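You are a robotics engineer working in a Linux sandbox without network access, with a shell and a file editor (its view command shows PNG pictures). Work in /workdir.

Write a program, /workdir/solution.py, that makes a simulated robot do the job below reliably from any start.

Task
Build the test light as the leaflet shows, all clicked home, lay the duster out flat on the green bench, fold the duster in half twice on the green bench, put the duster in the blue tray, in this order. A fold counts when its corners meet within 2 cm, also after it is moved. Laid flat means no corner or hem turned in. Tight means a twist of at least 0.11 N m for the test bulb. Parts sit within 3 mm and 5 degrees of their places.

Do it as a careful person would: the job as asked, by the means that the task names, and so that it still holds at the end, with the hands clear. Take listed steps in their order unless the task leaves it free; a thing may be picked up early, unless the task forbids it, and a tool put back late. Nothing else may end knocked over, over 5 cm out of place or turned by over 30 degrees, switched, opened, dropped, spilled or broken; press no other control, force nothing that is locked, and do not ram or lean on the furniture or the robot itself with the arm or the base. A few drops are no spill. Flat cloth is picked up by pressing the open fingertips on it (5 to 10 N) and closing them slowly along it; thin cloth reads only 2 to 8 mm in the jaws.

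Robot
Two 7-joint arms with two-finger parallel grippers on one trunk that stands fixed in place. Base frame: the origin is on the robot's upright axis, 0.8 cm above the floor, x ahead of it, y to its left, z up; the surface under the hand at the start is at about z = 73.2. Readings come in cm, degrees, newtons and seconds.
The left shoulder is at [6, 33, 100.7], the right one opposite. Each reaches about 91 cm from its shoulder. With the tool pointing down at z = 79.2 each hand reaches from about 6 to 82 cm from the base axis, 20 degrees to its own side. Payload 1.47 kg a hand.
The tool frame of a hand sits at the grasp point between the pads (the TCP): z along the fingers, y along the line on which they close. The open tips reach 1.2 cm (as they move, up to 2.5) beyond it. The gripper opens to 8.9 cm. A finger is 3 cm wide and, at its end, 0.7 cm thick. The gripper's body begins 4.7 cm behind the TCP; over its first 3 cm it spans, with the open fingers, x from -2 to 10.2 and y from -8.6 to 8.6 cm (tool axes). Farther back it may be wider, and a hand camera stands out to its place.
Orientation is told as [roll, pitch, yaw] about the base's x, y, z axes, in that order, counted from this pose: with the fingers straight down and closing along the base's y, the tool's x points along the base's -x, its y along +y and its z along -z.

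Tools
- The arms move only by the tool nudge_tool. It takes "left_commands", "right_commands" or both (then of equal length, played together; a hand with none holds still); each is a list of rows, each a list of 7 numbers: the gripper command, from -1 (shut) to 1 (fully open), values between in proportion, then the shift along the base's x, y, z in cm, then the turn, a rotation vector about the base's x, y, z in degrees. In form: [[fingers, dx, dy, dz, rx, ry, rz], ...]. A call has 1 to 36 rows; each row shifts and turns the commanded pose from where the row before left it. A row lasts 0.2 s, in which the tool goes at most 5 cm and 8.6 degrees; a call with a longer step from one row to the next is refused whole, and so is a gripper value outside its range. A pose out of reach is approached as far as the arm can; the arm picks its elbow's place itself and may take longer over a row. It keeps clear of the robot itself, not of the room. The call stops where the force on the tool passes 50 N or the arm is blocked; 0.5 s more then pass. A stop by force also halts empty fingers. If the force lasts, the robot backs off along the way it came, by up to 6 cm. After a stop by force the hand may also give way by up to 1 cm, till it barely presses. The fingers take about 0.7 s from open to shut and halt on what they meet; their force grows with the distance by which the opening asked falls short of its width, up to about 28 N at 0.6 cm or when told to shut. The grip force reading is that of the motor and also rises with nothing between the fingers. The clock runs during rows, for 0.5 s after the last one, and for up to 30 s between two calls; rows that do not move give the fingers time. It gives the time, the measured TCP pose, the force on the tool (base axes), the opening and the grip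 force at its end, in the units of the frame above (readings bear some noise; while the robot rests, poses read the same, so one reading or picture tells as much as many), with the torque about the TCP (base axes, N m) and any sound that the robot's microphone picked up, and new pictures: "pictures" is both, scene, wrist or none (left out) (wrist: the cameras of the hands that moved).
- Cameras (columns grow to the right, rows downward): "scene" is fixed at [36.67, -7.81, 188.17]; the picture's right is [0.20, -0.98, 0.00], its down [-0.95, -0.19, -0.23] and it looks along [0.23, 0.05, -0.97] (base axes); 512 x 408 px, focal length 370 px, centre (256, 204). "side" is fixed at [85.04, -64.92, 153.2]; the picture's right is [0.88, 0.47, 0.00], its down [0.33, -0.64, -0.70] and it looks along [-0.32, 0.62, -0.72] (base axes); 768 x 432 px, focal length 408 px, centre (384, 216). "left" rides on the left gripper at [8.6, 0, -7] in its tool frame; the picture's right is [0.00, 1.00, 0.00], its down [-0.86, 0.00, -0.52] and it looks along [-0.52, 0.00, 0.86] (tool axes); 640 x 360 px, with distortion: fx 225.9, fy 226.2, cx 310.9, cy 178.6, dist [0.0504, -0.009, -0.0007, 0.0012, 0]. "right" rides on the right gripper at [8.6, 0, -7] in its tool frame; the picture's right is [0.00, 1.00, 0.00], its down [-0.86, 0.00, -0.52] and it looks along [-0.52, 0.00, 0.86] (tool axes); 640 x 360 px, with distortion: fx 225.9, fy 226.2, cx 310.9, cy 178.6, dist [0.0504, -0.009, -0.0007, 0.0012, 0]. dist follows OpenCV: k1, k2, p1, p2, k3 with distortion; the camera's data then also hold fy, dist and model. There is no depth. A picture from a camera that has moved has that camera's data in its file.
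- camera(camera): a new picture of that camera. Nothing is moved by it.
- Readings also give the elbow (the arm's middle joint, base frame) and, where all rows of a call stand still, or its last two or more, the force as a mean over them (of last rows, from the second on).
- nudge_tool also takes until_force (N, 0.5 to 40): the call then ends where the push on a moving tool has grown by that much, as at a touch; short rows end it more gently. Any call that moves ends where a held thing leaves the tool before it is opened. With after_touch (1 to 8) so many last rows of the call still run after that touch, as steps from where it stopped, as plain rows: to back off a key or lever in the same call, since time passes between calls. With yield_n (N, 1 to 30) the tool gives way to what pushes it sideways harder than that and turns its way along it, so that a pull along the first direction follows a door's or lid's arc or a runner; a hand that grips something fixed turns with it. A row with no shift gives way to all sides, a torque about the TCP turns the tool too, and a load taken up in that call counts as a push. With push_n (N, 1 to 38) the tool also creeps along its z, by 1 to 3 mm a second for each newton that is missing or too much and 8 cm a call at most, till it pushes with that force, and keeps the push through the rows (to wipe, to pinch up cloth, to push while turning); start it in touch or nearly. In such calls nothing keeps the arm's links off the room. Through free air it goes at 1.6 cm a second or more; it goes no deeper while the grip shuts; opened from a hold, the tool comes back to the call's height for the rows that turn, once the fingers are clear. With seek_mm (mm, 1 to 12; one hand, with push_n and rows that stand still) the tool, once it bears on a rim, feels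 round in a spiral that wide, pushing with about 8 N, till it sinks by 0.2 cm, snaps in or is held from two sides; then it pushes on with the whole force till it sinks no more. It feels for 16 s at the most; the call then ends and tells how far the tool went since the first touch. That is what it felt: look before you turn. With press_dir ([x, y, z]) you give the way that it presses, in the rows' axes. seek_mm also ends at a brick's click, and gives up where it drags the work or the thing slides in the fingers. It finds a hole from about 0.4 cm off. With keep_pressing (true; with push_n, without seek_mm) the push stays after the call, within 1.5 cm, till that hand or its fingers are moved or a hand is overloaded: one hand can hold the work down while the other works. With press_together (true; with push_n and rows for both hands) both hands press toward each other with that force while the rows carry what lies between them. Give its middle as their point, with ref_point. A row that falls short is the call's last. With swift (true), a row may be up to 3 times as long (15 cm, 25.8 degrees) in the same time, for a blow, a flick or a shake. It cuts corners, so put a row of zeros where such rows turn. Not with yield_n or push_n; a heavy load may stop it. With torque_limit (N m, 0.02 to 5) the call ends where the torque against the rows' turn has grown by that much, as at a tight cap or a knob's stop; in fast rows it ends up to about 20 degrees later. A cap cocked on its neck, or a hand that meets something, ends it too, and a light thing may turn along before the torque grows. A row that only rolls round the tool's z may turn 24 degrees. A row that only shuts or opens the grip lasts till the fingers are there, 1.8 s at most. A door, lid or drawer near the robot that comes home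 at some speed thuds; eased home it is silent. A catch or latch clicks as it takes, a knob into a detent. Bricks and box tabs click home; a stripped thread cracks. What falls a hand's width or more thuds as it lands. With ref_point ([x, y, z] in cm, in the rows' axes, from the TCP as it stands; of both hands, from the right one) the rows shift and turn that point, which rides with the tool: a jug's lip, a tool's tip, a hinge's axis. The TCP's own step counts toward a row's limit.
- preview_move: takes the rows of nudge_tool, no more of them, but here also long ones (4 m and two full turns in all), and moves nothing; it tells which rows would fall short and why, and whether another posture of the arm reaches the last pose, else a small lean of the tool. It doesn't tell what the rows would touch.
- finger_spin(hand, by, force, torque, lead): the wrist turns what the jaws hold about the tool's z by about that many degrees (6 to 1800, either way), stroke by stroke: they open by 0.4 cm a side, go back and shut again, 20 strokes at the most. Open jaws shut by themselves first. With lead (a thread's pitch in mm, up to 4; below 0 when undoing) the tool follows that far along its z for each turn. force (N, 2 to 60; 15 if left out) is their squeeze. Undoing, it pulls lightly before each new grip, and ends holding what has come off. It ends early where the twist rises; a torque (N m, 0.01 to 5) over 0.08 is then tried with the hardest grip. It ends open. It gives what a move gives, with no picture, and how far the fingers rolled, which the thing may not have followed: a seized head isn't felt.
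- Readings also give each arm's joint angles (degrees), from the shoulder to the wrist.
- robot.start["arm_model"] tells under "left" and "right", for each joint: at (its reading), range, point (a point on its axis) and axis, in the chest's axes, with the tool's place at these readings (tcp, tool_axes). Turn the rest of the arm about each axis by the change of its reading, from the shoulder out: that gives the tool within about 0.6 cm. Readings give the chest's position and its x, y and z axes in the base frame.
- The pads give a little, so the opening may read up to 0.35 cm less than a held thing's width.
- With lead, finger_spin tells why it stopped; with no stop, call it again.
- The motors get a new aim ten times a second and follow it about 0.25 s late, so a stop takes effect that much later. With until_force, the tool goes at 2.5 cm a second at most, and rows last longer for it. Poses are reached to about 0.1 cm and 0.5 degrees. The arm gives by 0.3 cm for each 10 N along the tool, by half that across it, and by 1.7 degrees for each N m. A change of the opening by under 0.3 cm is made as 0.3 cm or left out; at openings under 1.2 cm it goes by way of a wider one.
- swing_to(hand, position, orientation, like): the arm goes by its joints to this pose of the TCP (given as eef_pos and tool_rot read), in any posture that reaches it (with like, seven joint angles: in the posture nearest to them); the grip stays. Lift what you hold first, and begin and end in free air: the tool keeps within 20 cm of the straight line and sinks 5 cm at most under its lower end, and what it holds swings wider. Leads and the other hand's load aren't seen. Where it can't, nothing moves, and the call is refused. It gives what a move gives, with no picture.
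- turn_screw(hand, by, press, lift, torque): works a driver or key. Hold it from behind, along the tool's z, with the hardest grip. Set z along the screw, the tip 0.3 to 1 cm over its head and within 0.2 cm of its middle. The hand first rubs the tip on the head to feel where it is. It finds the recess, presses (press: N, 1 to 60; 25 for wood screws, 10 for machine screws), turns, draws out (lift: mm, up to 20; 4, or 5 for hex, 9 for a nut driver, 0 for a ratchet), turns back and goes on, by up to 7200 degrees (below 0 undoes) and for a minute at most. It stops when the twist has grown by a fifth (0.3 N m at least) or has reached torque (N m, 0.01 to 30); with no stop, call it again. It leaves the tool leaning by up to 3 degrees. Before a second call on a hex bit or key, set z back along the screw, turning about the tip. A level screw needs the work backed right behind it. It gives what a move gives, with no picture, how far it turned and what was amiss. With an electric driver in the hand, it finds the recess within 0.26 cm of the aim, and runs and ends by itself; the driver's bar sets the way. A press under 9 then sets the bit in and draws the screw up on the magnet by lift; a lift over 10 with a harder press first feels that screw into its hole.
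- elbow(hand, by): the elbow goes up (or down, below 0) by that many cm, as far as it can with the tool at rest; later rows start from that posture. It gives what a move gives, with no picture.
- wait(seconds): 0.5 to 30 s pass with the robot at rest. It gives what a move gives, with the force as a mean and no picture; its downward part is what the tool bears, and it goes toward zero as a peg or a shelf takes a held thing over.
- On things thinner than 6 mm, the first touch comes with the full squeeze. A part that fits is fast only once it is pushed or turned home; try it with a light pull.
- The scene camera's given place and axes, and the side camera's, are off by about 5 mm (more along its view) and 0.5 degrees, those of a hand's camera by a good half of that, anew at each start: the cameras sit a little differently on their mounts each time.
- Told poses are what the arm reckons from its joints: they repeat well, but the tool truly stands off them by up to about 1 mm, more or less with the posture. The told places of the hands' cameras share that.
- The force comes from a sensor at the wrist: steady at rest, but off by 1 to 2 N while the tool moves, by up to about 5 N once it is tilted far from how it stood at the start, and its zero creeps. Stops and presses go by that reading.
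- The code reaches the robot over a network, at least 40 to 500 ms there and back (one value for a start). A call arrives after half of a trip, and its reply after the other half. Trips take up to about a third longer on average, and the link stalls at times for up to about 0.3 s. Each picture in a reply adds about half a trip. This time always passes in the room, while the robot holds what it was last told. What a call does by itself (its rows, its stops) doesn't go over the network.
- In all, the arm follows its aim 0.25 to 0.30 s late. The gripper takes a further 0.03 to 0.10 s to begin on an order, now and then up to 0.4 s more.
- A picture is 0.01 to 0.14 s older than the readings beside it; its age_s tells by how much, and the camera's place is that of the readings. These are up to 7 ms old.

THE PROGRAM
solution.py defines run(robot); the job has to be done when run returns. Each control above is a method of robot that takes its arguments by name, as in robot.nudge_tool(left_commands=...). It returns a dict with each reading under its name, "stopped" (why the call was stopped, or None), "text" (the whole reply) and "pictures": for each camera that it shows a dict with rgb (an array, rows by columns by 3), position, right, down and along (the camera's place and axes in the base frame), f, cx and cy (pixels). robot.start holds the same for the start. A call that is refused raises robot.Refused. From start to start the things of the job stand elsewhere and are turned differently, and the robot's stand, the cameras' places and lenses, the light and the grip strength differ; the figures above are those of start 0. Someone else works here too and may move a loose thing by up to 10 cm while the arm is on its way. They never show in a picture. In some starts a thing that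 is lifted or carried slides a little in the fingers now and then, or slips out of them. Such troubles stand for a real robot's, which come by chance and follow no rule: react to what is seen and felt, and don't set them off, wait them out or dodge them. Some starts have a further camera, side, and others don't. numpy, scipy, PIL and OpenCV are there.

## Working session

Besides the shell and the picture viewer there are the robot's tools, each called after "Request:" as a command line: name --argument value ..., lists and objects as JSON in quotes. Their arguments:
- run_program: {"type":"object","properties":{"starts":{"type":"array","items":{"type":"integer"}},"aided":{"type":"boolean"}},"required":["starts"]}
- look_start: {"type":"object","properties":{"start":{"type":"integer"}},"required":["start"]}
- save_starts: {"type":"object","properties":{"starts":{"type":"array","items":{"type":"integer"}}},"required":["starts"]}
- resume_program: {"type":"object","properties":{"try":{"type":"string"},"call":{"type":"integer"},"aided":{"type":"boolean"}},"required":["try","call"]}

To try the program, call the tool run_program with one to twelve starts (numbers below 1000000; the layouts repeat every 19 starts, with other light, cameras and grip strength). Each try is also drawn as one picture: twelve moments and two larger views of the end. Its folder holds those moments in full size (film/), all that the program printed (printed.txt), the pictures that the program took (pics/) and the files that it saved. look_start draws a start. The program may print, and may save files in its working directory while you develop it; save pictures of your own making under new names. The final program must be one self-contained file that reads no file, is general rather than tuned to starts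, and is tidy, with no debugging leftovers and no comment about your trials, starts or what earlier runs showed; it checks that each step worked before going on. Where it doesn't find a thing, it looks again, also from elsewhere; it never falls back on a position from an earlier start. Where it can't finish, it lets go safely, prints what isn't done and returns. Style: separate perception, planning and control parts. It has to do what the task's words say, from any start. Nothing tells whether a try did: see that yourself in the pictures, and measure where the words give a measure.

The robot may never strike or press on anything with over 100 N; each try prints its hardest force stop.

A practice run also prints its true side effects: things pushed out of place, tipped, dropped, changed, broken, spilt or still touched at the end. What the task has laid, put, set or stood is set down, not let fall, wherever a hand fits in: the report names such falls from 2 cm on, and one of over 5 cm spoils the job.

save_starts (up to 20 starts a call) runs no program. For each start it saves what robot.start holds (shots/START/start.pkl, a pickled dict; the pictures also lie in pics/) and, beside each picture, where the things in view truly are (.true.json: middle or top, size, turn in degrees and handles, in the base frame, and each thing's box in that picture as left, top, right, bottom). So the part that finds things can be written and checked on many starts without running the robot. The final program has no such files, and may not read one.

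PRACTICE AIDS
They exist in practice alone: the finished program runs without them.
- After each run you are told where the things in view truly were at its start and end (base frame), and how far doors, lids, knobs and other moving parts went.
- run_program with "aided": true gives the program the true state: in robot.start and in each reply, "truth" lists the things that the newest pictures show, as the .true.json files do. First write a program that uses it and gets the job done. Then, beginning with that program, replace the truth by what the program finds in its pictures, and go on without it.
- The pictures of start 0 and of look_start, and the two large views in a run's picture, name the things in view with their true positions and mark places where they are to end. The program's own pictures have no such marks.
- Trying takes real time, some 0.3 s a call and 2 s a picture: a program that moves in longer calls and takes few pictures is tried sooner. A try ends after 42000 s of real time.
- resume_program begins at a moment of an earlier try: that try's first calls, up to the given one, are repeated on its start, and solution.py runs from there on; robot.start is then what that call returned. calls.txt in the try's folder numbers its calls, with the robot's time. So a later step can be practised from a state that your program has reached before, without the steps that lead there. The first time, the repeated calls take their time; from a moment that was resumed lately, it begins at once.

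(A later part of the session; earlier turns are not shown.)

View /workdir/m.png

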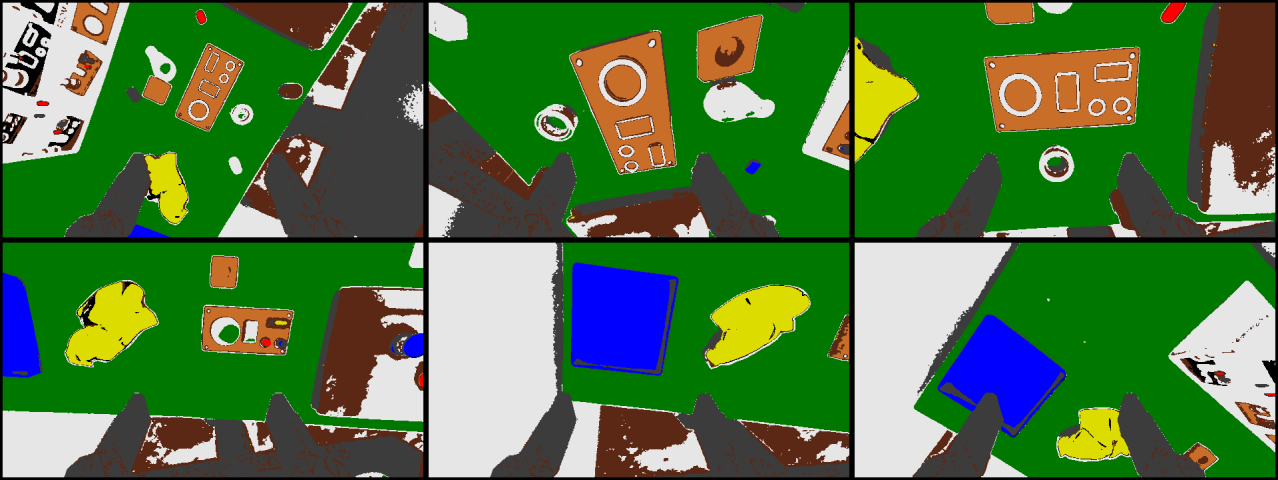

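```bash
cd /workdir && python - <<'E'
import sys; sys.path.insert(0,'dev')
from ed import *
sub('20','''& (np.abs(blueness + 0.08) < 0.32),''','''& (np.abs(blueness + 0.08) < 0.32) & (red < 5.4),''')
E
./build.sh; cat > /tmp/c4.py <<'E'
import sys; sys.path.insert(0,'dev')
from col import *
for k in (163,167):
    F=sorted(glob.glob('runs/173_start%d/pics/*t.png'%k),key=lambda f:int(f.split('/')[-1].split('_')[0])); Fr=true_frame(shot_truth(k%19)); Fr[2,3]={163:73.3,167:73.0}[k]
    for i in range(-58,-30):
        v=pv(F[i]).placed_in(Fr); d=Outline.find([v],'yellow',.55,(-27,-10),(30,68))
        if d and d.area<300 and v.eye[2]>18: print(k,i,d.middle.round(),round(d.area),end=' | ')
    print()
E
python /tmp/c4.py
```

```text
163 -54 [-14.  35.] 161 | 163 -53 [-19.  19.] 192 | 163 -50 [-5. 25.] 233 | 163 -47 [-14.  27.] 224 | 163 -45 [-6. 27.] 240 | 163 -43 [-3. 26.] 171 | 163 -42 [-3. 26.] 189 | 163 -41 [-4. 27.] 153 | 163 -40 [-17.  26.] 190 | 163 -39 [-17.  26.] 193 | 163 -37 [-1. 53.] 170 | 163 -36 [-2. 53.] 154 | 163 -35 [-1. 53.] 158 | 163 -34 [-1. 53.] 158 | 163 -33 [-2. 54.] 135 | 163 -32 [-3. 27.] 126 | 163 -31 [-13.  35.] 157 | 
167 -53 [-10.  25.] 236 | 167 -52 [-8. 26.] 186 | 167 -50 [-17.  20.] 188 | 167 -49 [-16.  21.] 154 | 167 -47 [-2. 52.] 132 | 167 -46 [-2. 52.] 135 | 167 -45 [-2. 52.] 125 | 167 -44 [-2. 52.] 125 | 167 -43 [-3. 28.] 95 | 167 -42 [-12.  37.] 121 | 167 -41 [-12.  37.] 124 | 167 -40 [10. 35.] 128 | 167 -39 [-15.  19.] 128 | 167 -38 [13. 18.] 127 | 167 -37 [-1. 26.] 115 | 167 -36 [13. 36.] 137 | 167 -35 [12. 36.] 122 | 167 -34 [-14.  17.] 125 | 167 -33 [ 9. 16.] 121 | 167 -32 [10. 16.] 132 | 167 -31 [-12.  38.] 115 | 
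```

```bash
cd /workdir && python dev/ps.py 173:163/-42,-40,-39,-38,-37,-36 173:167/-52,-50,-49,-48,-47,-46
```

```text
712_left.png 725_left.png 729_left.png 733_left.png 742_left.png 745_left.png 657_left.png 672_left.png 675_left.png 678_left.png 689_left.png 693_left.png 
```

View /workdir/m.png

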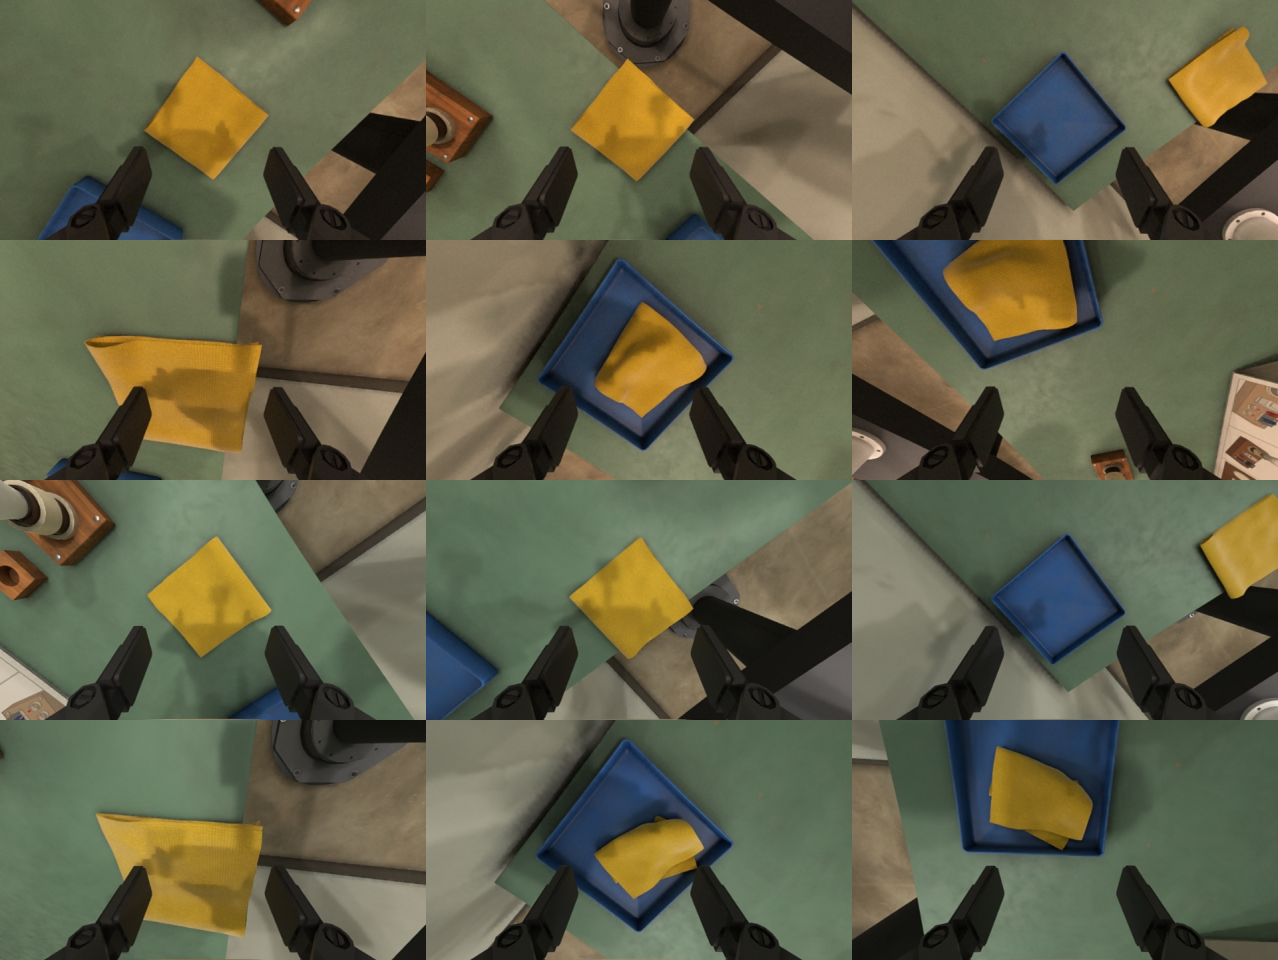

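```bash
cd /workdir && cat > /tmp/c5.py <<'E'
import sys; sys.path.insert(0,'dev')
from col import *
F=sorted(glob.glob('runs/173_start170/pics/*.png'),key=lambda f:int(f.split('/')[-1].split('_')[0])); Fr=true_frame(shot_truth(18)); Fr[2,3]=74.2
B=apply(inverse(Fr),(65,-40.4,76.2)); print(B,len(F))
for i in range(28,len(F)):
    v=pv(F[i]).placed_in(Fr); p=v.project(B)
    if (p>30).all() and (p<(610,240)).all(): print(i,F[i].split('/')[-1][:-4],round(length(v.eye-B)),end=' | ')
E
python /tmp/c5.py; ls runs/173_start168/pics/*.png | wc -l
```

```text
[ 11.63 -22.36   2.  ] 173
56 250_right 25 | 57 253_right 33 | 68 290_left 41 | 75 312_left 35 | 76 315_left 30 | 77 318_left 38 | 78 322_left 44 | 90 364_left 36 | 95 380_left 41 | 102 401_left 35 | 103 404_left 30 | 104 408_left 38 | 105 411_left 44 | 117 450_right 25 | 118 453_right 33 | 143 536_right 25 | 144 539_right 33 | 154 571_left 41 | 161 593_left 35 | 162 596_left 30 | 163 599_left 38 | 164 602_left 44 | 146
```

```bash
cd /workdir && python dev/ps.py 173:170/34,35,37,42,44,56 173:168/-46,-43,-40,-36,-20,-1
```

```text
155_right.png 160_right.png 180_right.png 204_right.png 211_right.png 250_right.png 729_left.png 751_left.png 780_left.png 812_left.png 941_left.png 1092_left.png 
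```

View /workdir/m.png

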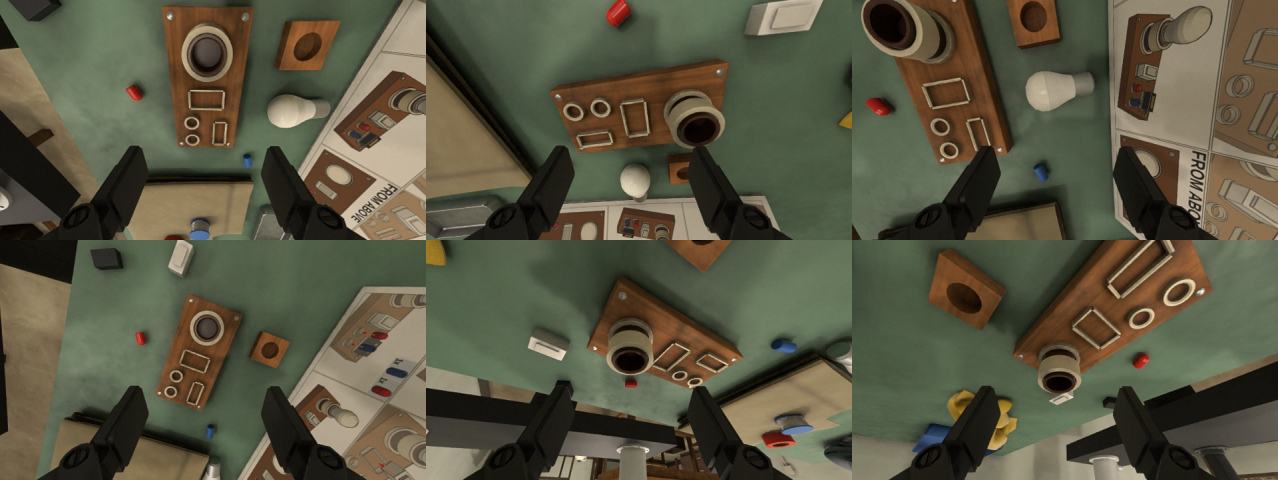

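```bash
cd /workdir && sed -n 143,186p runs/173_start170/calls.txt | awk '{printf "%s:%s:%s ",$1,$2,substr($4,1,2)}'; python dev/ps.py 173:170/31,32,33,36,38,39 >/dev/null; ls runs/173_start170/pics/1[3-9]*.png | sed 's/.*\///' | tr '\n' ' '; cat > /tmp/c6.py <<'E'
import sys; sys.path.insert(0,'dev')
from col import *
from st import state
c,S=state('171_start128/ring'); S.poses={p:S.poses[p] for p in S.fitted}; Fr=true_frame(shot_truth(18)); Fr[2,3]=74.2
F=sorted(glob.glob('runs/173_start170/pics/*.png'),key=lambda f:int(f.split('/')[-1].split('_')[0]))
def V(i):
    v=pv(F[i]).placed_in(Fr); v.tool=v.pose@inverse(c.right.told_mount); v.opening=8.8; return v
print([F[i].split('/')[-1][:5] for i in range(40,90)])
for R in (range(47,60),range(67,79)):
    f=S.finder(BULB,[V(i) for i in R]); P,m=f.fit(np.array([11.6,-22.4])); print(BULB.middle(P).round(1),f.quality(P),[(BULB.middle(p).round(),round(f.quality(p),2)) for p in f.search(np.array([-21.,-43]),(30,55))])
E
python /tmp/c6.py
```

```text
143:220.6:nu 144:222.3:nu 145:223.5:nu 146:224.8:nu 147:226.7:sw 148:228.6:nu 149:229.7:wa 150:229.8:ca 151:231.7:sw 152:232.8:wa 153:233.0:ca 154:235.1:nu 155:238.8:sw 156:239.8:nu 157:241.0:wa 158:241.1:ca 159:243.6:nu 160:245.6:sw 161:246.5:nu 162:247.6:wa 163:247.7:ca 164:250.6:nu 165:254.0:sw 166:255.0:nu 167:256.1:wa 168:256.2:ca 169:259.3:nu 170:261.8:sw 171:263.0:wa 172:263.1:ca 173:264.8:sw 174:265.9:wa 175:266.1:ca 176:268.3:sw 177:269.4:wa 178:269.6:ca 179:271.6:sw 180:272.7:wa 181:272.8:ca 182:280.1:sw 183:281.2:wa 184:281.3:ca 185:283.8:sw 186:284.9:wa 145_right.png 149_right.png 152_right.png 155_right.png 160_right.png 177_right.png 180_right.png 186_right.png 191_right.png 197_right.png ['197_r', '201_r', '204_r', '208_r', '211_r', '214_r', '218_r', '221_r', '224_r',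 '227_r', '231_r', '234_r', '237_r', '240_r', '243_r', '247_r', '250_r', '253_r', '256_r', '259_r', '262_r', '267_r', '270_r', '273_r', '276_r', '280_r', '284_l', '287_l', '290_l', '293_l', '296_l', '300_l', '303_l', '306_l', '309_l', '312_l', '315_l', '318_l', '322_l', '325_l', '329_l', '332_l', '335_l', '338_l', '343_l', '348_l', '351_l', '354_l', '357_l', '361_l']
[  5.1 -19.5   1.9] -0.46983971347748665 [(array([-30.,  15.,   4.]), np.float64(0.57)), (array([-7., 13.,  2.]), np.float64(0.44))]
[  4.1 -25.7   3.9] -0.7914266073198977 [(array([-7., 13.,  2.]), np.float64(0.45))]
```

View /workdir/m.png

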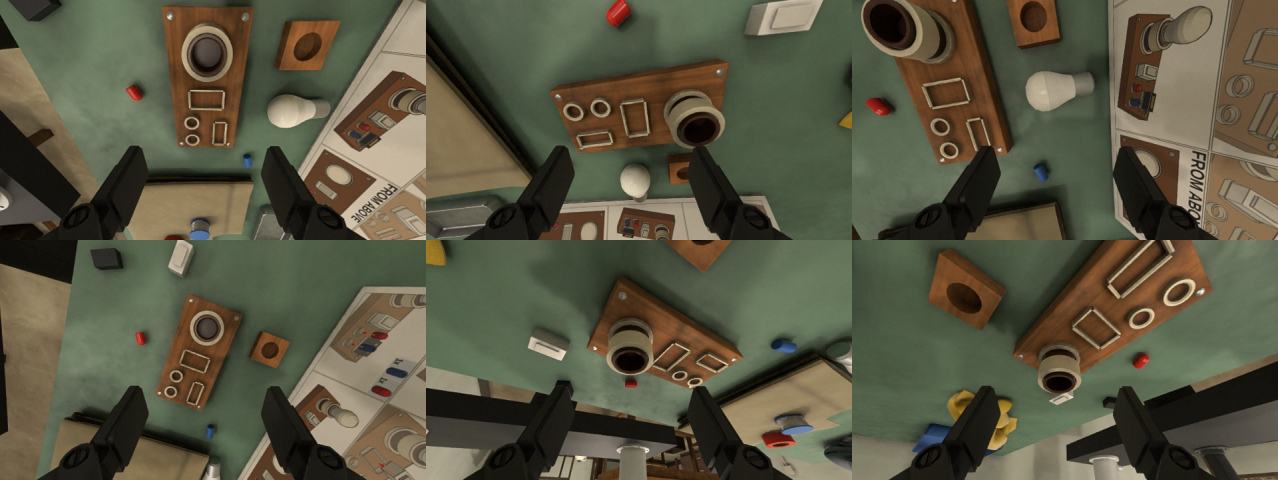

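```bash
cd /workdir && cat > dev/res9.py <<'E'
import glob,re,collections,numpy as np
ok=[];C=collections.Counter()
for d in sorted(glob.glob('runs/*')):
    n=int(d.split('/')[1].split('_')[0])
    try: L=open(d+'/log.txt').read().split('STATE ring')[1].split('STATE bulb')[0].split('\n')
    except Exception: continue
    if n<110: continue
    C['runs']+=1
    for i,l in enumerate(L):
        if 'PRINT' in l: C[l.split('bulb:')[-1][:45]]+=1
        if ' over ' in l:
            p=[x for x in L[:i] if ' plan ' in x and ' to ' in x][-1]
            if 'to [0.  5.2]' not in p: continue
            s=L[i+1]; nx=next((x for x in L[i:] if 'inspect' in x),''); t=re.search(r'true \[(.*)\] t(\d+)',l); e=re.search(r'true \[(.*)\] t(\d+)',nx)
            if not t or not e: continue
            P=np.array(t[1].split(),float); Q=np.array(e[1].split(),float); good=Q[2]>7.5 and int(e[2])<30
            row=(d[5:].replace('_start',':'),l.split()[3],p.split()[3],(P[:2]-(0,5.2)).round(1).tolist(),int(t[2]),' '.join(s.split()[2:4]),re.findall(r'\[(.*?)\]',s)[0].split()[-1] if '[' in s else '',Q.round().tolist(),int(e[2]))
            if good and int(t[2])<9: ok.append(row)
            else: print(*row)
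print(len(ok),C); print(np.percentile([float(r[6]) for r in ok if r[6]],(0,10,50,90,100)),collections.Counter(r[5] for r in ok))
E
python dev/res9.py
```

```text
162:103 v38 24>56 [0.5, 0.0] 16 False 4 1.97 [-11.0, 11.0, 2.0] 80
162:103 v39 24>56 [-11.5, 5.6] 76 True 2 0.63 [-11.0, 11.0, 2.0] 80
168:126 v34 24>56 [-0.0, -1.2] 17 False 4 1.56 [15.0, -6.0, 2.0] 80
168:126 v35 24>56 [15.1, -11.6] 79 True 2 0.64 [15.0, -6.0, 2.0] 80
168:145 v39 45>35 [-0.2, -1.7] 19 True 3 1.07 [-0.0, 4.0, 8.0] 80
168:145 v46 2>0 [1.4, -0.8] 79 False 1 -1.12 [-1.0, 4.0, 8.0] 81
168:145 v47 2>0 [-0.6, -1.2] 80 True 1 -0.07 [-1.0, 4.0, 8.0] 81
168:145 v57 2>0 [0.9, -1.4] 75 False 1 -1.07 [-0.0, 4.0, 8.0] 74
168:145 v58 2>0 [-0.3, -0.7] 74 True 1 0.01 [-0.0, 4.0, 8.0] 74
168:145 v62 2>0 [0.9, -1.3] 75 False 1 -1.09 [0.0, 4.0, 8.0] 74
168:145 v63 2>0 [0.0, -0.8] 73 True 1 0.01 [0.0, 4.0, 8.0] 74
168:145 v76 1>0 [1.3, 1.2] 74 False 1 -1.04 [0.0, 4.0, 8.0] 74
168:145 v77 1>0 [0.1, -0.9] 73 True 1 0.03 [0.0, 4.0, 8.0] 74
168:145 v84 0>2 [1.0, 1.4] 72 False 1 -1.08 [0.0, 4.0, 8.0] 74
168:145 v85 0>2 [0.1, -0.9] 74 True 1 0.04 [0.0, 4.0, 8.0] 74
168:145 v92 2>1 [-0.7, -1.5] 72 False 1 -1.09 [0.0, 4.0, 8.0] 74
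168:145 v93 2>1 [0.2, -0.8] 74 True 1 0.02 [0.0, 4.0, 8.0] 74
110 Counter({'runs': 112, ' it has moved; looking again.': 4, ' swing_to was refused: it found no way there;': 4, ' the fingers met something; looking again.': 3, ' 333 PRINT #216 Stopped because the test bulb': 1, ' 341 PRINT #170 Looking the bench over: there': 1, ' 343 PRINT #170 Looking the bench over: there': 1, ' 484 PRINT #255 Stopped because the test bulb': 1, ' stopped (right hand): the held thing left th': 1, ' 296 PRINT #173 Looking the bench over: swing': 1, ' 438 PRINT #257 Stopped because the test bulb': 1})
[0.    0.085 0.195 1.085 1.1  ] Counter({'heard: pop': 84, 'True 2': 11, 'True 1': 11, 'True 3': 3, 'True 4': 1})
```

```bash
cd /workdir && cat > dev/held.py <<'E'
import sys,glob; sys.path.insert(0,'dev')
from lib import *
def cases(first=150):
  for d in sorted(glob.glob('runs/*')):
    n=int(d.split('/')[1].split('_')[0])
    try: L=open(d+'/log.txt').read().split('STATE ring')[1].split('STATE bulb')[0].split('\n')
    except Exception: continue
    for i,l in enumerate(L):
        if n>=first and ' over ' in l and 'to [0.  5.2]' in [x for x in L[:i] if ' plan ' in x and ' to ' in x][-1]:
            t=re.search(r'true \[(.*)\] t(\d+)',l); F=glob.glob(d+'/v/%03d_*'%(int(l.split()[3][1:])-1))
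            if t and F: yield d[5:].replace('_start',':'),loadv(F[0]),shifted(BULB.seat,np.array(re.findall(r'\[(.*?)\]',l)[0].split(),float)),np.array(t[1].split(),float),int(t[2])
            break
def draw(v,poses):
    im=v.rgb[...,::-1].copy()
    for P,c in zip(poses,((0,0,255),(0,255,0))):
        m=(v.silhouette(BULB.at(P),(0,0,640,360))>.5).astype(np.uint8); cv2.drawContours(im,cv2.findContours(m,0,1)[0],-1,c,1)
    return im[40:360,150:470]
if __name__=='__main__':
    C=list(cases()); print(len(C)); S=[c for c in C if c[4]>8]+[c for c in C if c[4]<=8][::9][:5]; ims=[draw(c[1],[c[2]]) for c in S]; print([(c[0],c[4]) for c in S])
    cv2.imwrite('m.png',np.vstack([np.hstack(ims[:4]),np.hstack(ims[4:8])]))
E
python dev/held.py
```

```text
67
[('162:103', 16), ('168:126', 17), ('168:145', 19), ('158:76', 1), ('158:91', 1), ('160:90', 0), ('162:92', 0), ('165:106', 7)]
```

View /workdir/m.png

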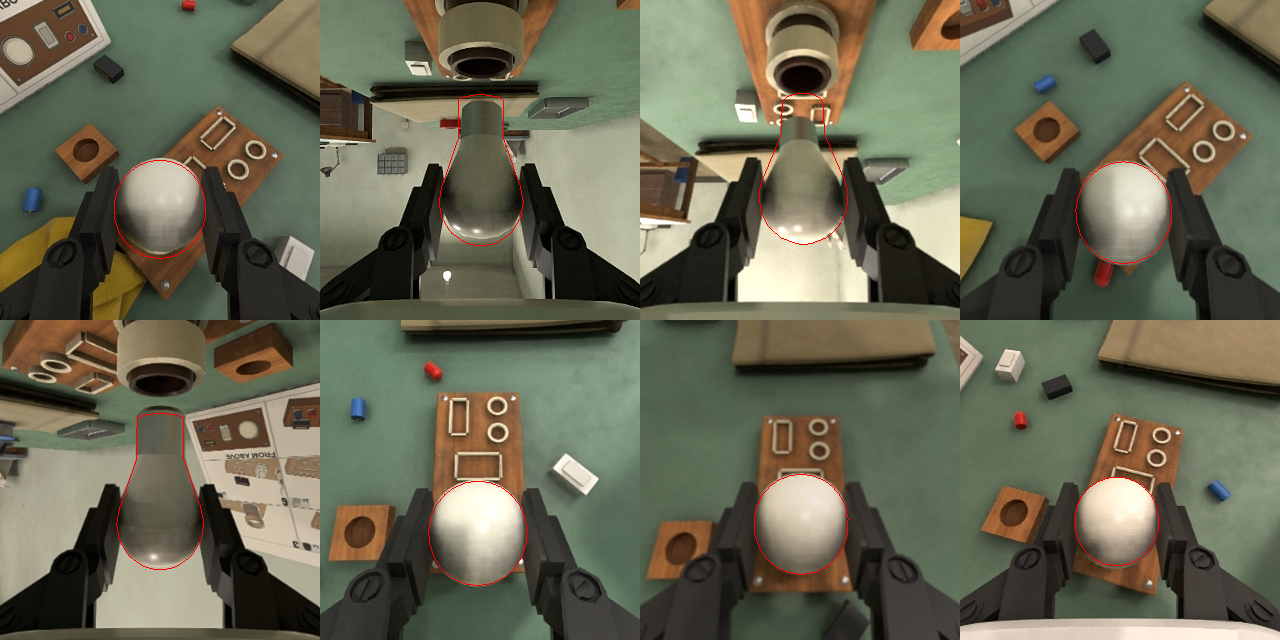

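```bash
cd /workdir && cat > /tmp/r.py <<'E'
import glob,re,collections,numpy as np
R=collections.defaultdict(list)
for d in sorted(glob.glob('runs/*')):
    n=int(d.split('/')[1].split('_')[0])
    try: L=open(d+'/log.txt').read().split('STATE ring')[1].split('STATE bulb')[0].split('\n')
    except Exception: continue
    for i,l in enumerate(L):
        if n>=110 and ' over ' in l and 'to [0.  5.2]' in [x for x in L[:i] if ' plan ' in x and ' to ' in x][-1]:
            j=next(j for j in range(i,len(L)) if ' set ' in L[j]); s=L[j]; t=re.search(r'true \[(.*)\] t(\d+)',l); h=float(re.findall(r'\[(.*?)\]',s)[0].split()[-1]); e=re.search(r'true \[(.*)\] t(\d+)',next((x for x in L[i:] if 'inspect' in x),''))
            R[' '.join(s.split()[2:4]),'pop' if j>i+1 else '',round(h*2)/2].append('%.2f/t%s>%s,%s'%(h,t[2],e[1].split()[-1][:3],e[2]) if t and e else '');break
for k in sorted(R): print(k,len(R[k]),*R[k][:9])
E
python /tmp/r.py; sed -n 130,146p runs/173_start170/calls.txt | awk '{printf "%s:%s:%s ",$1,$2,substr($4,1,2)}'
```

```text
('False 4', '', 1.5) 1 1.56/t17>1.8,80
('False 4', '', 2.0) 1 1.97/t16>1.9,80
('True 1', '', 0.0) 11 0.11/t0>8.6,0 0.11/t0>8.6,0 0.12/t0>8.5,0 0.20/t1>8.7,0 0.09/t0>8.6,0 0.13/t0>8.6,0 0.13/t0>8.5,0 0.18/t0>8.6,0 0.09/t0>8.6,0
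('True 1', 'pop', 0.0) 34 0.08/t0>8.5,0 0.11/t1>8.6,0 0.11/t2>8.6,0 0.13/t1>8.6,0 0.15/t1>8.5,0 0.10/t1>8.6,0 0.18/t2>8.6,0 0.07/t1>8.5,0 0.07/t1>8.6,0
('True 2', '', 0.0) 1 0.08/t0>8.6,0
('True 2', '', 0.5) 1 0.65/t2>8.6,0
('True 2', '', 1.0) 9 1.05/t1>8.6,0 1.09/t1>8.5,0 1.08/t2>8.6,0 1.07/t2>8.5,0 1.05/t1>8.5,0 1.06/t1>8.6,0 1.10/t1>8.4,0 1.08/t0>8.6,0 1.09/t2>8.6,0
('True 2', 'pop', 0.0) 10 0.04/t1>8.6,0 0.00/t1>8.6,0 0.09/t0>8.6,0 0.01/t0>8.6,0 0.12/t0>8.6,0 0.06/t0>8.4,0 0.12/t0>8.6,0 0.01/t0>8.5,0 0.08/t0>8.5,0
('True 2', 'pop', 0.5) 1 0.32/t1>8.7,0
('True 3', '', 0.0) 2 0.14/t7>8.6,0 0.19/t8>8.8,0
('True 3', '', 1.0) 1 1.07/t19>7.8,80
('True 3', 'pop', 0.0) 34 0.07/t1>8.5,0 0.03/t4>8.6,0 0.20/t1>8.7,0 0.16/t1>8.7,0 0.09/t1>8.5,0 0.19/t1>8.7,0 -0.00/t1>8.5,0 0.07/t1>8.5,0 0.11/t1>8.6,0
('True 3', 'pop', 0.5) 2 0.29/t1>8.7,0 0.26/t1>8.6,0
('True 4', '', 0.5) 1 0.53/t2>8.7,0
('True 4', 'pop', 0.0) 1 0.07/t1>8.6,0
130:195.8:wa 131:195.9:ca 132:200.5:sw 133:202.2:nu 134:203.3:wa 135:203.4:ca 136:205.8:nu 137:207.4:nu 138:208.8:nu 139:212.8:sw 140:214.2:nu 141:215.3:wa 142:218.6:nu 143:220.6:nu 144:222.3:nu 145:223.5:nu 146:224.8:nu 
```

```bash
cd /workdir && python - <<'E'
import sys; sys.path.insert(0,'dev')
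from ed import *
sub('75','''{RING: 0.75, BULB: 1.1}.get(part, 0.36)''','''0.75 if part in (RING, BULB) else 0.36''')
sub('75','''                if before - height > 0.5 * part.seat_depth:''','''                if part is not BULB and before - height > 0.5 * part.seat_depth:''')
block('55','''    def stow(self, ends, aside):''','''    def scooping_place(''','''    def stow(self, ends, aside):
        """The hand beside the tray lays the folded duster in it. Turning it over would shift its layers.

        If the hand reaches that far, it brings the lower end in over the far rim, which keeps it from tucking under.
        """
        hand, tray, size, carries = self.hands[0], self.scene.tray, DUSTER_SIDE / 2, []
        for scoop, (far, cost) in itertools.product(itertools.islice(self.scoops(hand, ends[0], aside), 2), ((17.5, 0), (size, 6))):
            landings = [(at_height(tray[:2, 3] - (size / 2 - 1.3) * way, TRAY_FLOOR), way, way_up, cost + 8 * (1 - way_up))
                        for way in heading(bearing(tray[:3, 0]) + np.arange(0, 360, 90)) for way_up in (1, -1)]
            carries.append(self.carry([scoop], ends[0], unit(ends[1] - ends[0]), [(5.4, 5), (9, 10), (size, 17)],
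                                      [(far, 17), (far, 12), (far / 2 + 4, 11)], landings))
        return easiest(carries)

''')
block('80','''    def finish(self):''','''    def level(self):''','''    def finish(self):
        for _ in self.cell.rounds(45):
            try:
                duster, self.planner = self.look(), FoldPlanner(self.scene, self.cell.hands)
                if len(self.folds) == 2 and self.is_stowed(duster):
                    return
                while self.folds and not is_folded(duster, self.folds):
                    self.folds.pop()
                if not self.folds and not is_flat(duster, allowance=self.tugs > 11):
                    self.spread(duster)
                else:
                    (self.fold_first, self.fold_second, self.stow)[len(self.folds)](duster)
            except Mishap as mishap:
                print(f"The duster: {mishap}; looking again.")
                for hand in self.cell.hands:
                    hand.let_go()
        raise Failure("the duster won't take its shape")

    def is_in_tray(self, places):
        return np.abs(apply(inverse(self.scene.tray), at_height(places, 0))).max() < TRAY_SIDE / 2

    def is_stowed(self, duster):
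        """Whether the duster lies in the tray. There it can't be put right, since the tray would slide along with it."""
        self.find_tray()
        if self.is_in_tray(duster.middle) and not (self.is_in_tray(duster.points) and is_folded(duster, self.folds)):
            print("The duster is in the tray, but it doesn't lie neatly.")
        return self.is_in_tray(duster.middle)

''')
block('80','''    def drape(self, space, duster):''','''    def fold_first(''','''    def drape(self, space, duster):
        """Slides the bluntest corner out over the bench's front edge, where it falls open, and back.

        A hand that has too little room there presses on the duster farther back than its middle.
        """
        corner = bearing(min(duster.corners().reshape(4, 2) - duster.middle, key=length))
        places = np.array([self.place - (6, 0), (self.scene.low[0] + 5, self.place[1]), self.place])
        for back, angle in itertools.product((0, 4, 8), sorted(wrap(np.array([135, -135]) - corner), key=abs)):
            poses = plan_turn(space, self.hand, duster.middle + back * heading(-angle), places + back * BACK, angle)
            if poses is not None:
                break
        self.hand.drag(space, poses, TURN_OPENING)

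''')
sub('55','''    if choice is None:
        raise Mishap("there is no room to turn it")
    return np.delete(offers[choice], (2, 3, 4), 0)''','''    return None if choice is None else np.delete(offers[choice], (2, 3, 4), 0)''')
sub('55','''"""Poses that press on the duster's middle and slide it through the places. They turn it by the angle on the first leg."""''','''"""Poses that press on the duster and slide it through the places, turning it by the angle on the first leg. Or None."""''')
sub('55','''    raise Mishap("there is no room to drag it")''','''    return None''')
sub('55','''and drag it to the goal or as near as is clear."""''','''and drag it as near to the goal as is clear. Or None."""''')
sub('60','''        self.travel(space, poses[0], opening)
        Team(self).slide''','''        if poses is None:
            raise Mishap("there is no room to drag it")
        self.travel(space, poses[0], opening)
        Team(self).slide''')
E
sed -n '50,200p' dev/trace.py; cat dev/x1.py dev/v.py; ./f1.sh | cut -d'|' -f1,3,4 | sed 's/^\(..\)[^|]*|/\1/'
```

```text
_TOP=[0]; LAST=[None]
after(Hand,'view',lambda h,v:LAST.__setitem__(0,v))
def looked(f,d):
    v=LAST[0]; n=len(f.folds); half=(24,18,12)[n]; c=f.place if n==0 else d.middle; k=128/half; F=f.hand.frame
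    im=v.sample(v.rgb,at_height(grid(c-half,c+half-1/k,1/k),f.level()))[::-1,::-1,::-1].copy(); C=corners(F)
    for i,p in enumerate(C): cv2.circle(im,(int((c[1]+half-p[1])*k),int((c[0]+half-p[0])*k)),2,[(0,0,255),(255,0,0),(0,0,0),(255,255,255)][i],1)
    G=gaps(F); tag='%d #%d f%d %.2f'%(start_id(),_N[0],n,[TRUTH['duster']['lies_open'],G[1],G[-1]][n]); cv2.putText(im,tag,(3,250),0,.5,(255,255,255),1); cv2.imwrite('top%02d.png'%_TOP[0],im); _TOP[0]+=1
    more=''
    if n: A=d.axes(f.folds[0]); more='%s %s %s'%(np.diff(d.spans(A[0]))[[0,-1],0].round(1),np.diff(d.spans(A[1]))[[0,-1],0].round(1),np.r_[A@(C[:,:2]-d.middle).T,C.T[2:]].round(1).tolist())
    log('look',tag,'v%d'%_V[0],int(is_folded(d,f.folds) if n else is_flat(d,False)),'a%.2f'%(d.area/DUSTER_SIDE**2*2**n),d.middle.round(1),more,*(['oh%.1f/%.1f'%(f.scene.low[0]-d.ends(BACK,0)[0,0],-22.5-np.sort(C[:,0])[1])] if n and d.ends(BACK,0)[0,0]<-22 else []))
    save_state(f.cell,'c%d'%_N[0],{k:v for k,v in f.__dict__.items() if k not in('cell','scene','hand','planner')})
after(Folder,'look',looked)
after(Folder,'__init__',lambda f,x,c:log('folder #%d'%_N[0],f.place,f.scene.tray[:2,3],f.scene.low,f.scene.high))

def after_static(cls,name,fn):
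    f=getattr(cls,name)
    def g(*a,**k):
        x=f(*a,**k)
        try: fn(x,*a,**k)
        except Exception as e: log('traceerr',name,repr(e))
        return x
    setattr(cls,name,staticmethod(g))
def near(h,n=1):
    C=corners(h.frame); p=apply(h.pose,[0,0,2.45]); return C[np.argsort(length(C-p))[:n]]
def slid(t,x,st):
    if len(t.hands)>1: log('  at edge #%d'%_N[0],*[near(h)[0].round(1) for h in t.hands],*[h.read('wrist_force')[2] for h in t.hands])
after(Team,'slide',slid)
def hemlog(x,t,c,w):
    C=corners(t.hands[0].frame); C=C[C[:,2]<4]; C=C[np.argsort(-C[:,1])]
    log('  hem #%d'%_N[0],c.hem.round(),x.round(1).tolist(),'true',(C-at_height(c.hem,0)).round(1).tolist(),*([apply(inverse(h.pose),near(h)[0]).round(1) for h in t.hands] if w>20 else []))
after_static(Folder,'find_hem',hemlog)
def glided(t,x,P,W,step):
    h=t.hands[0]; C=corners(h.frame); p=apply(h.pose,[0,0,2.45])
    if step<1 and len(W)>4: log('  scoop #%d'%_N[0],h.side[0],*[k.opening for k in t.hands],'y%.0f'%p[1],'z',*np.sort(C[:,2])[::-1].round(1)[:(C[:,2]>1).sum()]); cv2.imwrite('shot%03d_scoop.png'%_N[0],cv2.resize(h.view().rgb[60:360,110:510,::-1],(267,200),interpolation=cv2.INTER_AREA))
after(Team,'glide',glided)
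def ds(c): return ' '.join('%s%s%d:%d/%d:%d>%d%s'%(s.hand.side[0],'+-'[s.facing<0],s.roll,s.last_roll,s.lean,s.last_lean,round(np.degrees(np.arctan2(p[:2,2]@c.along,-p[2,2]))),'r'*int(abs(abs(np.degrees(np.arcsin(p[:2,2]@heading(bearing(c.along)+90))))-abs(s.last_roll))>5)) for s,p in zip(c.scoops,c.landing[-2]))+' w%.0f c%.0f'%(bearing(c.along),c.cost)
_th=Folder.take_hem
def th(f,t,c): log('  plan',ds(c)); _th(f,t,c)
Folder.take_hem=th
after(Link,'call',lambda L,r,n,**k:n=='nudge_tool' and 'short' in r['text'] and log('   #%d'%_N[0],'SHORT',extra(r)[:300]))
after(Link,'call',lambda L,r,n,**k:n=='elbow' and log('   elbow #%d'%_N[0],k['hand'][0],np.array(r[k['hand']+'_joint angles']).round().astype(int)))

LIMIT[0]=1300
def shot(f,tag,z=8):
    L=f.cell.link; F=f.hand.frame; c=np.mean([h.pose[:3,3] for h in f.lay.hands],0)-[0,0,z]; ims=[]
    for cam in ('side','left'):
        try: p=L.robot.camera(camera=cam)['pictures'][cam]; _N[0]+=1
        except L.robot.Refused: _N[0]+=1; ims.append(np.zeros((200,200,3),np.uint8)); continue
        v=View(p,inverse(F)@View.told_pose(p)); n=140 if cam=='side' else 330
        ims.append(cv2.resize(cv2.getRectSubPix(v.rgb[...,::-1].copy(),(n,n),tuple(v.project(c)) if cam=='side' else (311,170)),(200,200),interpolation=cv2.INTER_AREA))
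    cv2.imwrite('shot%03d_%s.png'%(_N[0],tag),np.hstack(ims))
class Done(Exception): pass
STOP=9
_l=Folder.look
def look(f):
    d=_l(f); G=gaps(f.hand.frame)
    if len(f.folds)>=STOP or f.folds and not is_folded(d,f.folds): raise Done
    return d
Folder.look=look
RESUME=None
def vary(k): pass
def run(robot):
    try:
        vary(start_id())
        if robot.start['clock']>1:
            c=load_state(robot,'/workdir/runs/'+RESUME[start_id()]+'.state'); f=Folder.__new__(Folder); f.cell,f.scene,f.hand=c,c.scene,c.left; f.misses=0; f.is_hem_bent=False; f.__dict__.update(c.folder)
            f.finish()
        else: c=Workcell(Link(robot)); c.find_bench(); c.use(c.right); Folder(c).finish()
    except Done: pass
    except Exception as e: log('EXC',repr(e),[(f.name,f.lineno) for f in traceback.extract_tb(e.__traceback__) if f.name!='g'][-6:])
QUIT=[True]
_lg=Hand.let_go
def lg(h):
    if QUIT[0]: raise Done
    _lg(h)
Hand.let_go=lg
LIMIT[0]=400; STOP=1; QUIT[0]=False; RESUME={107:'165_start107/c592',109:'165_start109/c652',72:'141_start72/c560'}
 0 y20 l-0,0/25,10>18 -8,55 w-0 c5 16s | y26 l-0,0/25,10>18 -8,55 w-0 c4 15s
 1 y34 l+0,0/25,10>18 3,54 w180 c7 16s | y34 l+0,0/25,10>18 -8,54 w-0 c8 15s
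 2 y6 l-0,0/25,10>18 -8,55 w-0 c5 18s | y14 l-0,0/25,10>18 -8,55 w-0 c5 17s
 3 y22 l-10,0/25,10>18 -8,55 w0 c7 11s | y26 l-10,0/25,10>18 -8,55 w0 c6 7s
 4 y20 l-0,0/25,10>18 -8,55 w-0 c6 16s | y26 l-0,0/25,10>18r -8,55 w-0 c5 15s
 5 y12 l-0,0/25,10>18 -8,54 w0 c6 10s | y14 l-0,0/25,10>18 -8,54 w0 c5 10s
 6 y18 l-0,0/25,10>18 -8,54 w-0 c5 16s | y24 l-0,0/25,10>18r -8,54 w-0 c5 16s
 7 y12 l-0,0/25,10>18 3,55 w180 c7 10s | y22 l-0,0/25,10>18r -8,55 w-0 c7 10s
 8 y12 l-0,0/25,10>18 -8,55 w-0 c5 16s | y20 l-0,0/25,10>18 -8,55 w-0 c5 15s
 9 y26 l-10,0/25,10>18 -8,55 w0 c7 15s | y26 l-10,0/25,10>18 -8,55 w0 c6 14s
10 y20 l-0,0/25,10>18 -9,55 w0 c5 14s | y26 l-0,0/25,10>18 -9,55 w0 c5 12s
11 y24 l-0,0/25,10>18 -8,55 w-0 c6 16s | y26 l-0,0/25,10>18 -8,55 w-0 c4 15s
12 y14 l-0,0/25,10>18 3,55 w180 c7 12s | y24 l-0,0/25,10>18r -8,55 w-0 c7 11s
13 y12 l-0,0/25,10>18 -8,54 w-0 c5 17s | y20 l-0,0/25,10>18 -8,54 w-0 c5 17s
14 y26 l-0,0/25,10>18 3,54 w180 c6 13s | y26 l-0,0/25,10>18r -8,54 w-0 c5 13s
15 y26 l-10,0/25,10>18 -9,55 w0 c6 13s | y22 l-0,0/25,10>18 -9,55 w0 c4 13s
16 y2 l-0,0/25,10>18 3,54 w180 c7 14s | y6 l-0,0/25,10>18 -8,54 w-0 c7 15s
17 y26 l-0,0/25,10>18 -9,55 w0 c5 13s | y26 l-0,0/25,10>18 -9,55 w0 c4 11s
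18 y24 l-0,0/25,10>18 -9,55 w0 c5 13s | y26 l-0,0/25,10>18 -9,55 w0 c4 12s
```

```bash
cd /workdir && cat build.sh && cat dev/v.py && cat dev/x1.py && wc -l src/*.py && cat dg.sh
```

```text
#!/bin/bash
cd /workdir
if [ $# -eq 0 ]; then cat src/*.py > solution.py; else cat src/*.py dev/hooks.py "$@" > solution.py; fi
cat src/*.py dev/hooks.py > dev/lib.py
python -m py_compile solution.py
LIMIT[0]=400; STOP=1; QUIT[0]=False; RESUME={107:'165_start107/c592',109:'165_start109/c652',72:'141_start72/c560'}
LIMIT[0]=1300
def shot(f,tag,z=8):
    L=f.cell.link; F=f.hand.frame; c=np.mean([h.pose[:3,3] for h in f.lay.hands],0)-[0,0,z]; ims=[]
    for cam in ('side','left'):
        try: p=L.robot.camera(camera=cam)['pictures'][cam]; _N[0]+=1
        except L.robot.Refused: _N[0]+=1; ims.append(np.zeros((200,200,3),np.uint8)); continue
        v=View(p,inverse(F)@View.told_pose(p)); n=140 if cam=='side' else 330
        ims.append(cv2.resize(cv2.getRectSubPix(v.rgb[...,::-1].copy(),(n,n),tuple(v.project(c)) if cam=='side' else (311,170)),(200,200),interpolation=cv2.INTER_AREA))
    cv2.imwrite('shot%03d_%s.png'%(_N[0],tag),np.hstack(ims))
class Done(Exception): pass
STOP=9
_l=Folder.look
def look(f):
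    d=_l(f); G=gaps(f.hand.frame)
    if len(f.folds)>=STOP or f.folds and not is_folded(d,f.folds): raise Done
    return d
Folder.look=look
RESUME=None
def vary(k): pass
def run(robot):
    try:
        vary(start_id())
        if robot.start['clock']>1:
            c=load_state(robot,'/workdir/runs/'+RESUME[start_id()]+'.state'); f=Folder.__new__(Folder); f.cell,f.scene,f.hand=c,c.scene,c.left; f.misses=0; f.is_hem_bent=False; f.__dict__.update(c.folder)
            f.finish()
        else: c=Workcell(Link(robot)); c.find_bench(); c.use(c.right); Folder(c).finish()
    except Done: pass
    except Exception as e: log('EXC',repr(e),[(f.name,f.lineno) for f in traceback.extract_tb(e.__traceback__) if f.name!='g'][-6:])
QUIT=[True]
_lg=Hand.let_go
def lg(h):
    if QUIT[0]: raise Done
    _lg(h)
Hand.let_go=lg
   119 src/00_head.py
   179 src/10_models.py
   114 src/20_view.py
    65 src/24_board.py
    90 src/26_parts.py
   107 src/28_bench.py
    80 src/30_cloth.py
    62 src/40_arm.py
   172 src/45_space.py
   219 src/50_grasp.py
   281 src/55_fold.py
   293 src/60_hand.py
    97 src/70_cell.py
   287 src/75_build.py
   209 src/80_duster.py
    26 src/90_run.py
  2400 total
#!/bin/bash
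# one line per run: cloth digest
for d in /workdir/runs/$1*; do echo -n "$(basename $d | sed 's/.*start//')($(( $(basename $d | sed 's/.*start//') % 19 ))) $(grep -c STATE $d/log.txt)p $(grep STATE $d/log.txt | tail -1 | awk '{print $NF}') $(grep -c ' f0 ' $d/log.txt)f0: "; sed -n '/ folder /,$p' $d/log.txt | grep -E " look .* f[12] | scoop |PRINT|EXC|STOPPED|heard" | awk '{ if ($2=="look") printf "%s=%s%s|", $5,$6,($8=="0"?"!":""); else if ($2=="scoop") printf "[%s%s]|",$5,($6~/^y/?"":" "$6); else { $1=""; printf "{%s}|", substr($0,2,70)} }' | sed 's/PRINT //g; s/The duster: //g; s/; looking again.//g' | tr '|' '\n' | uniq | tr '\n' ' ' | cut -c1-${2:-420}; echo; done
```

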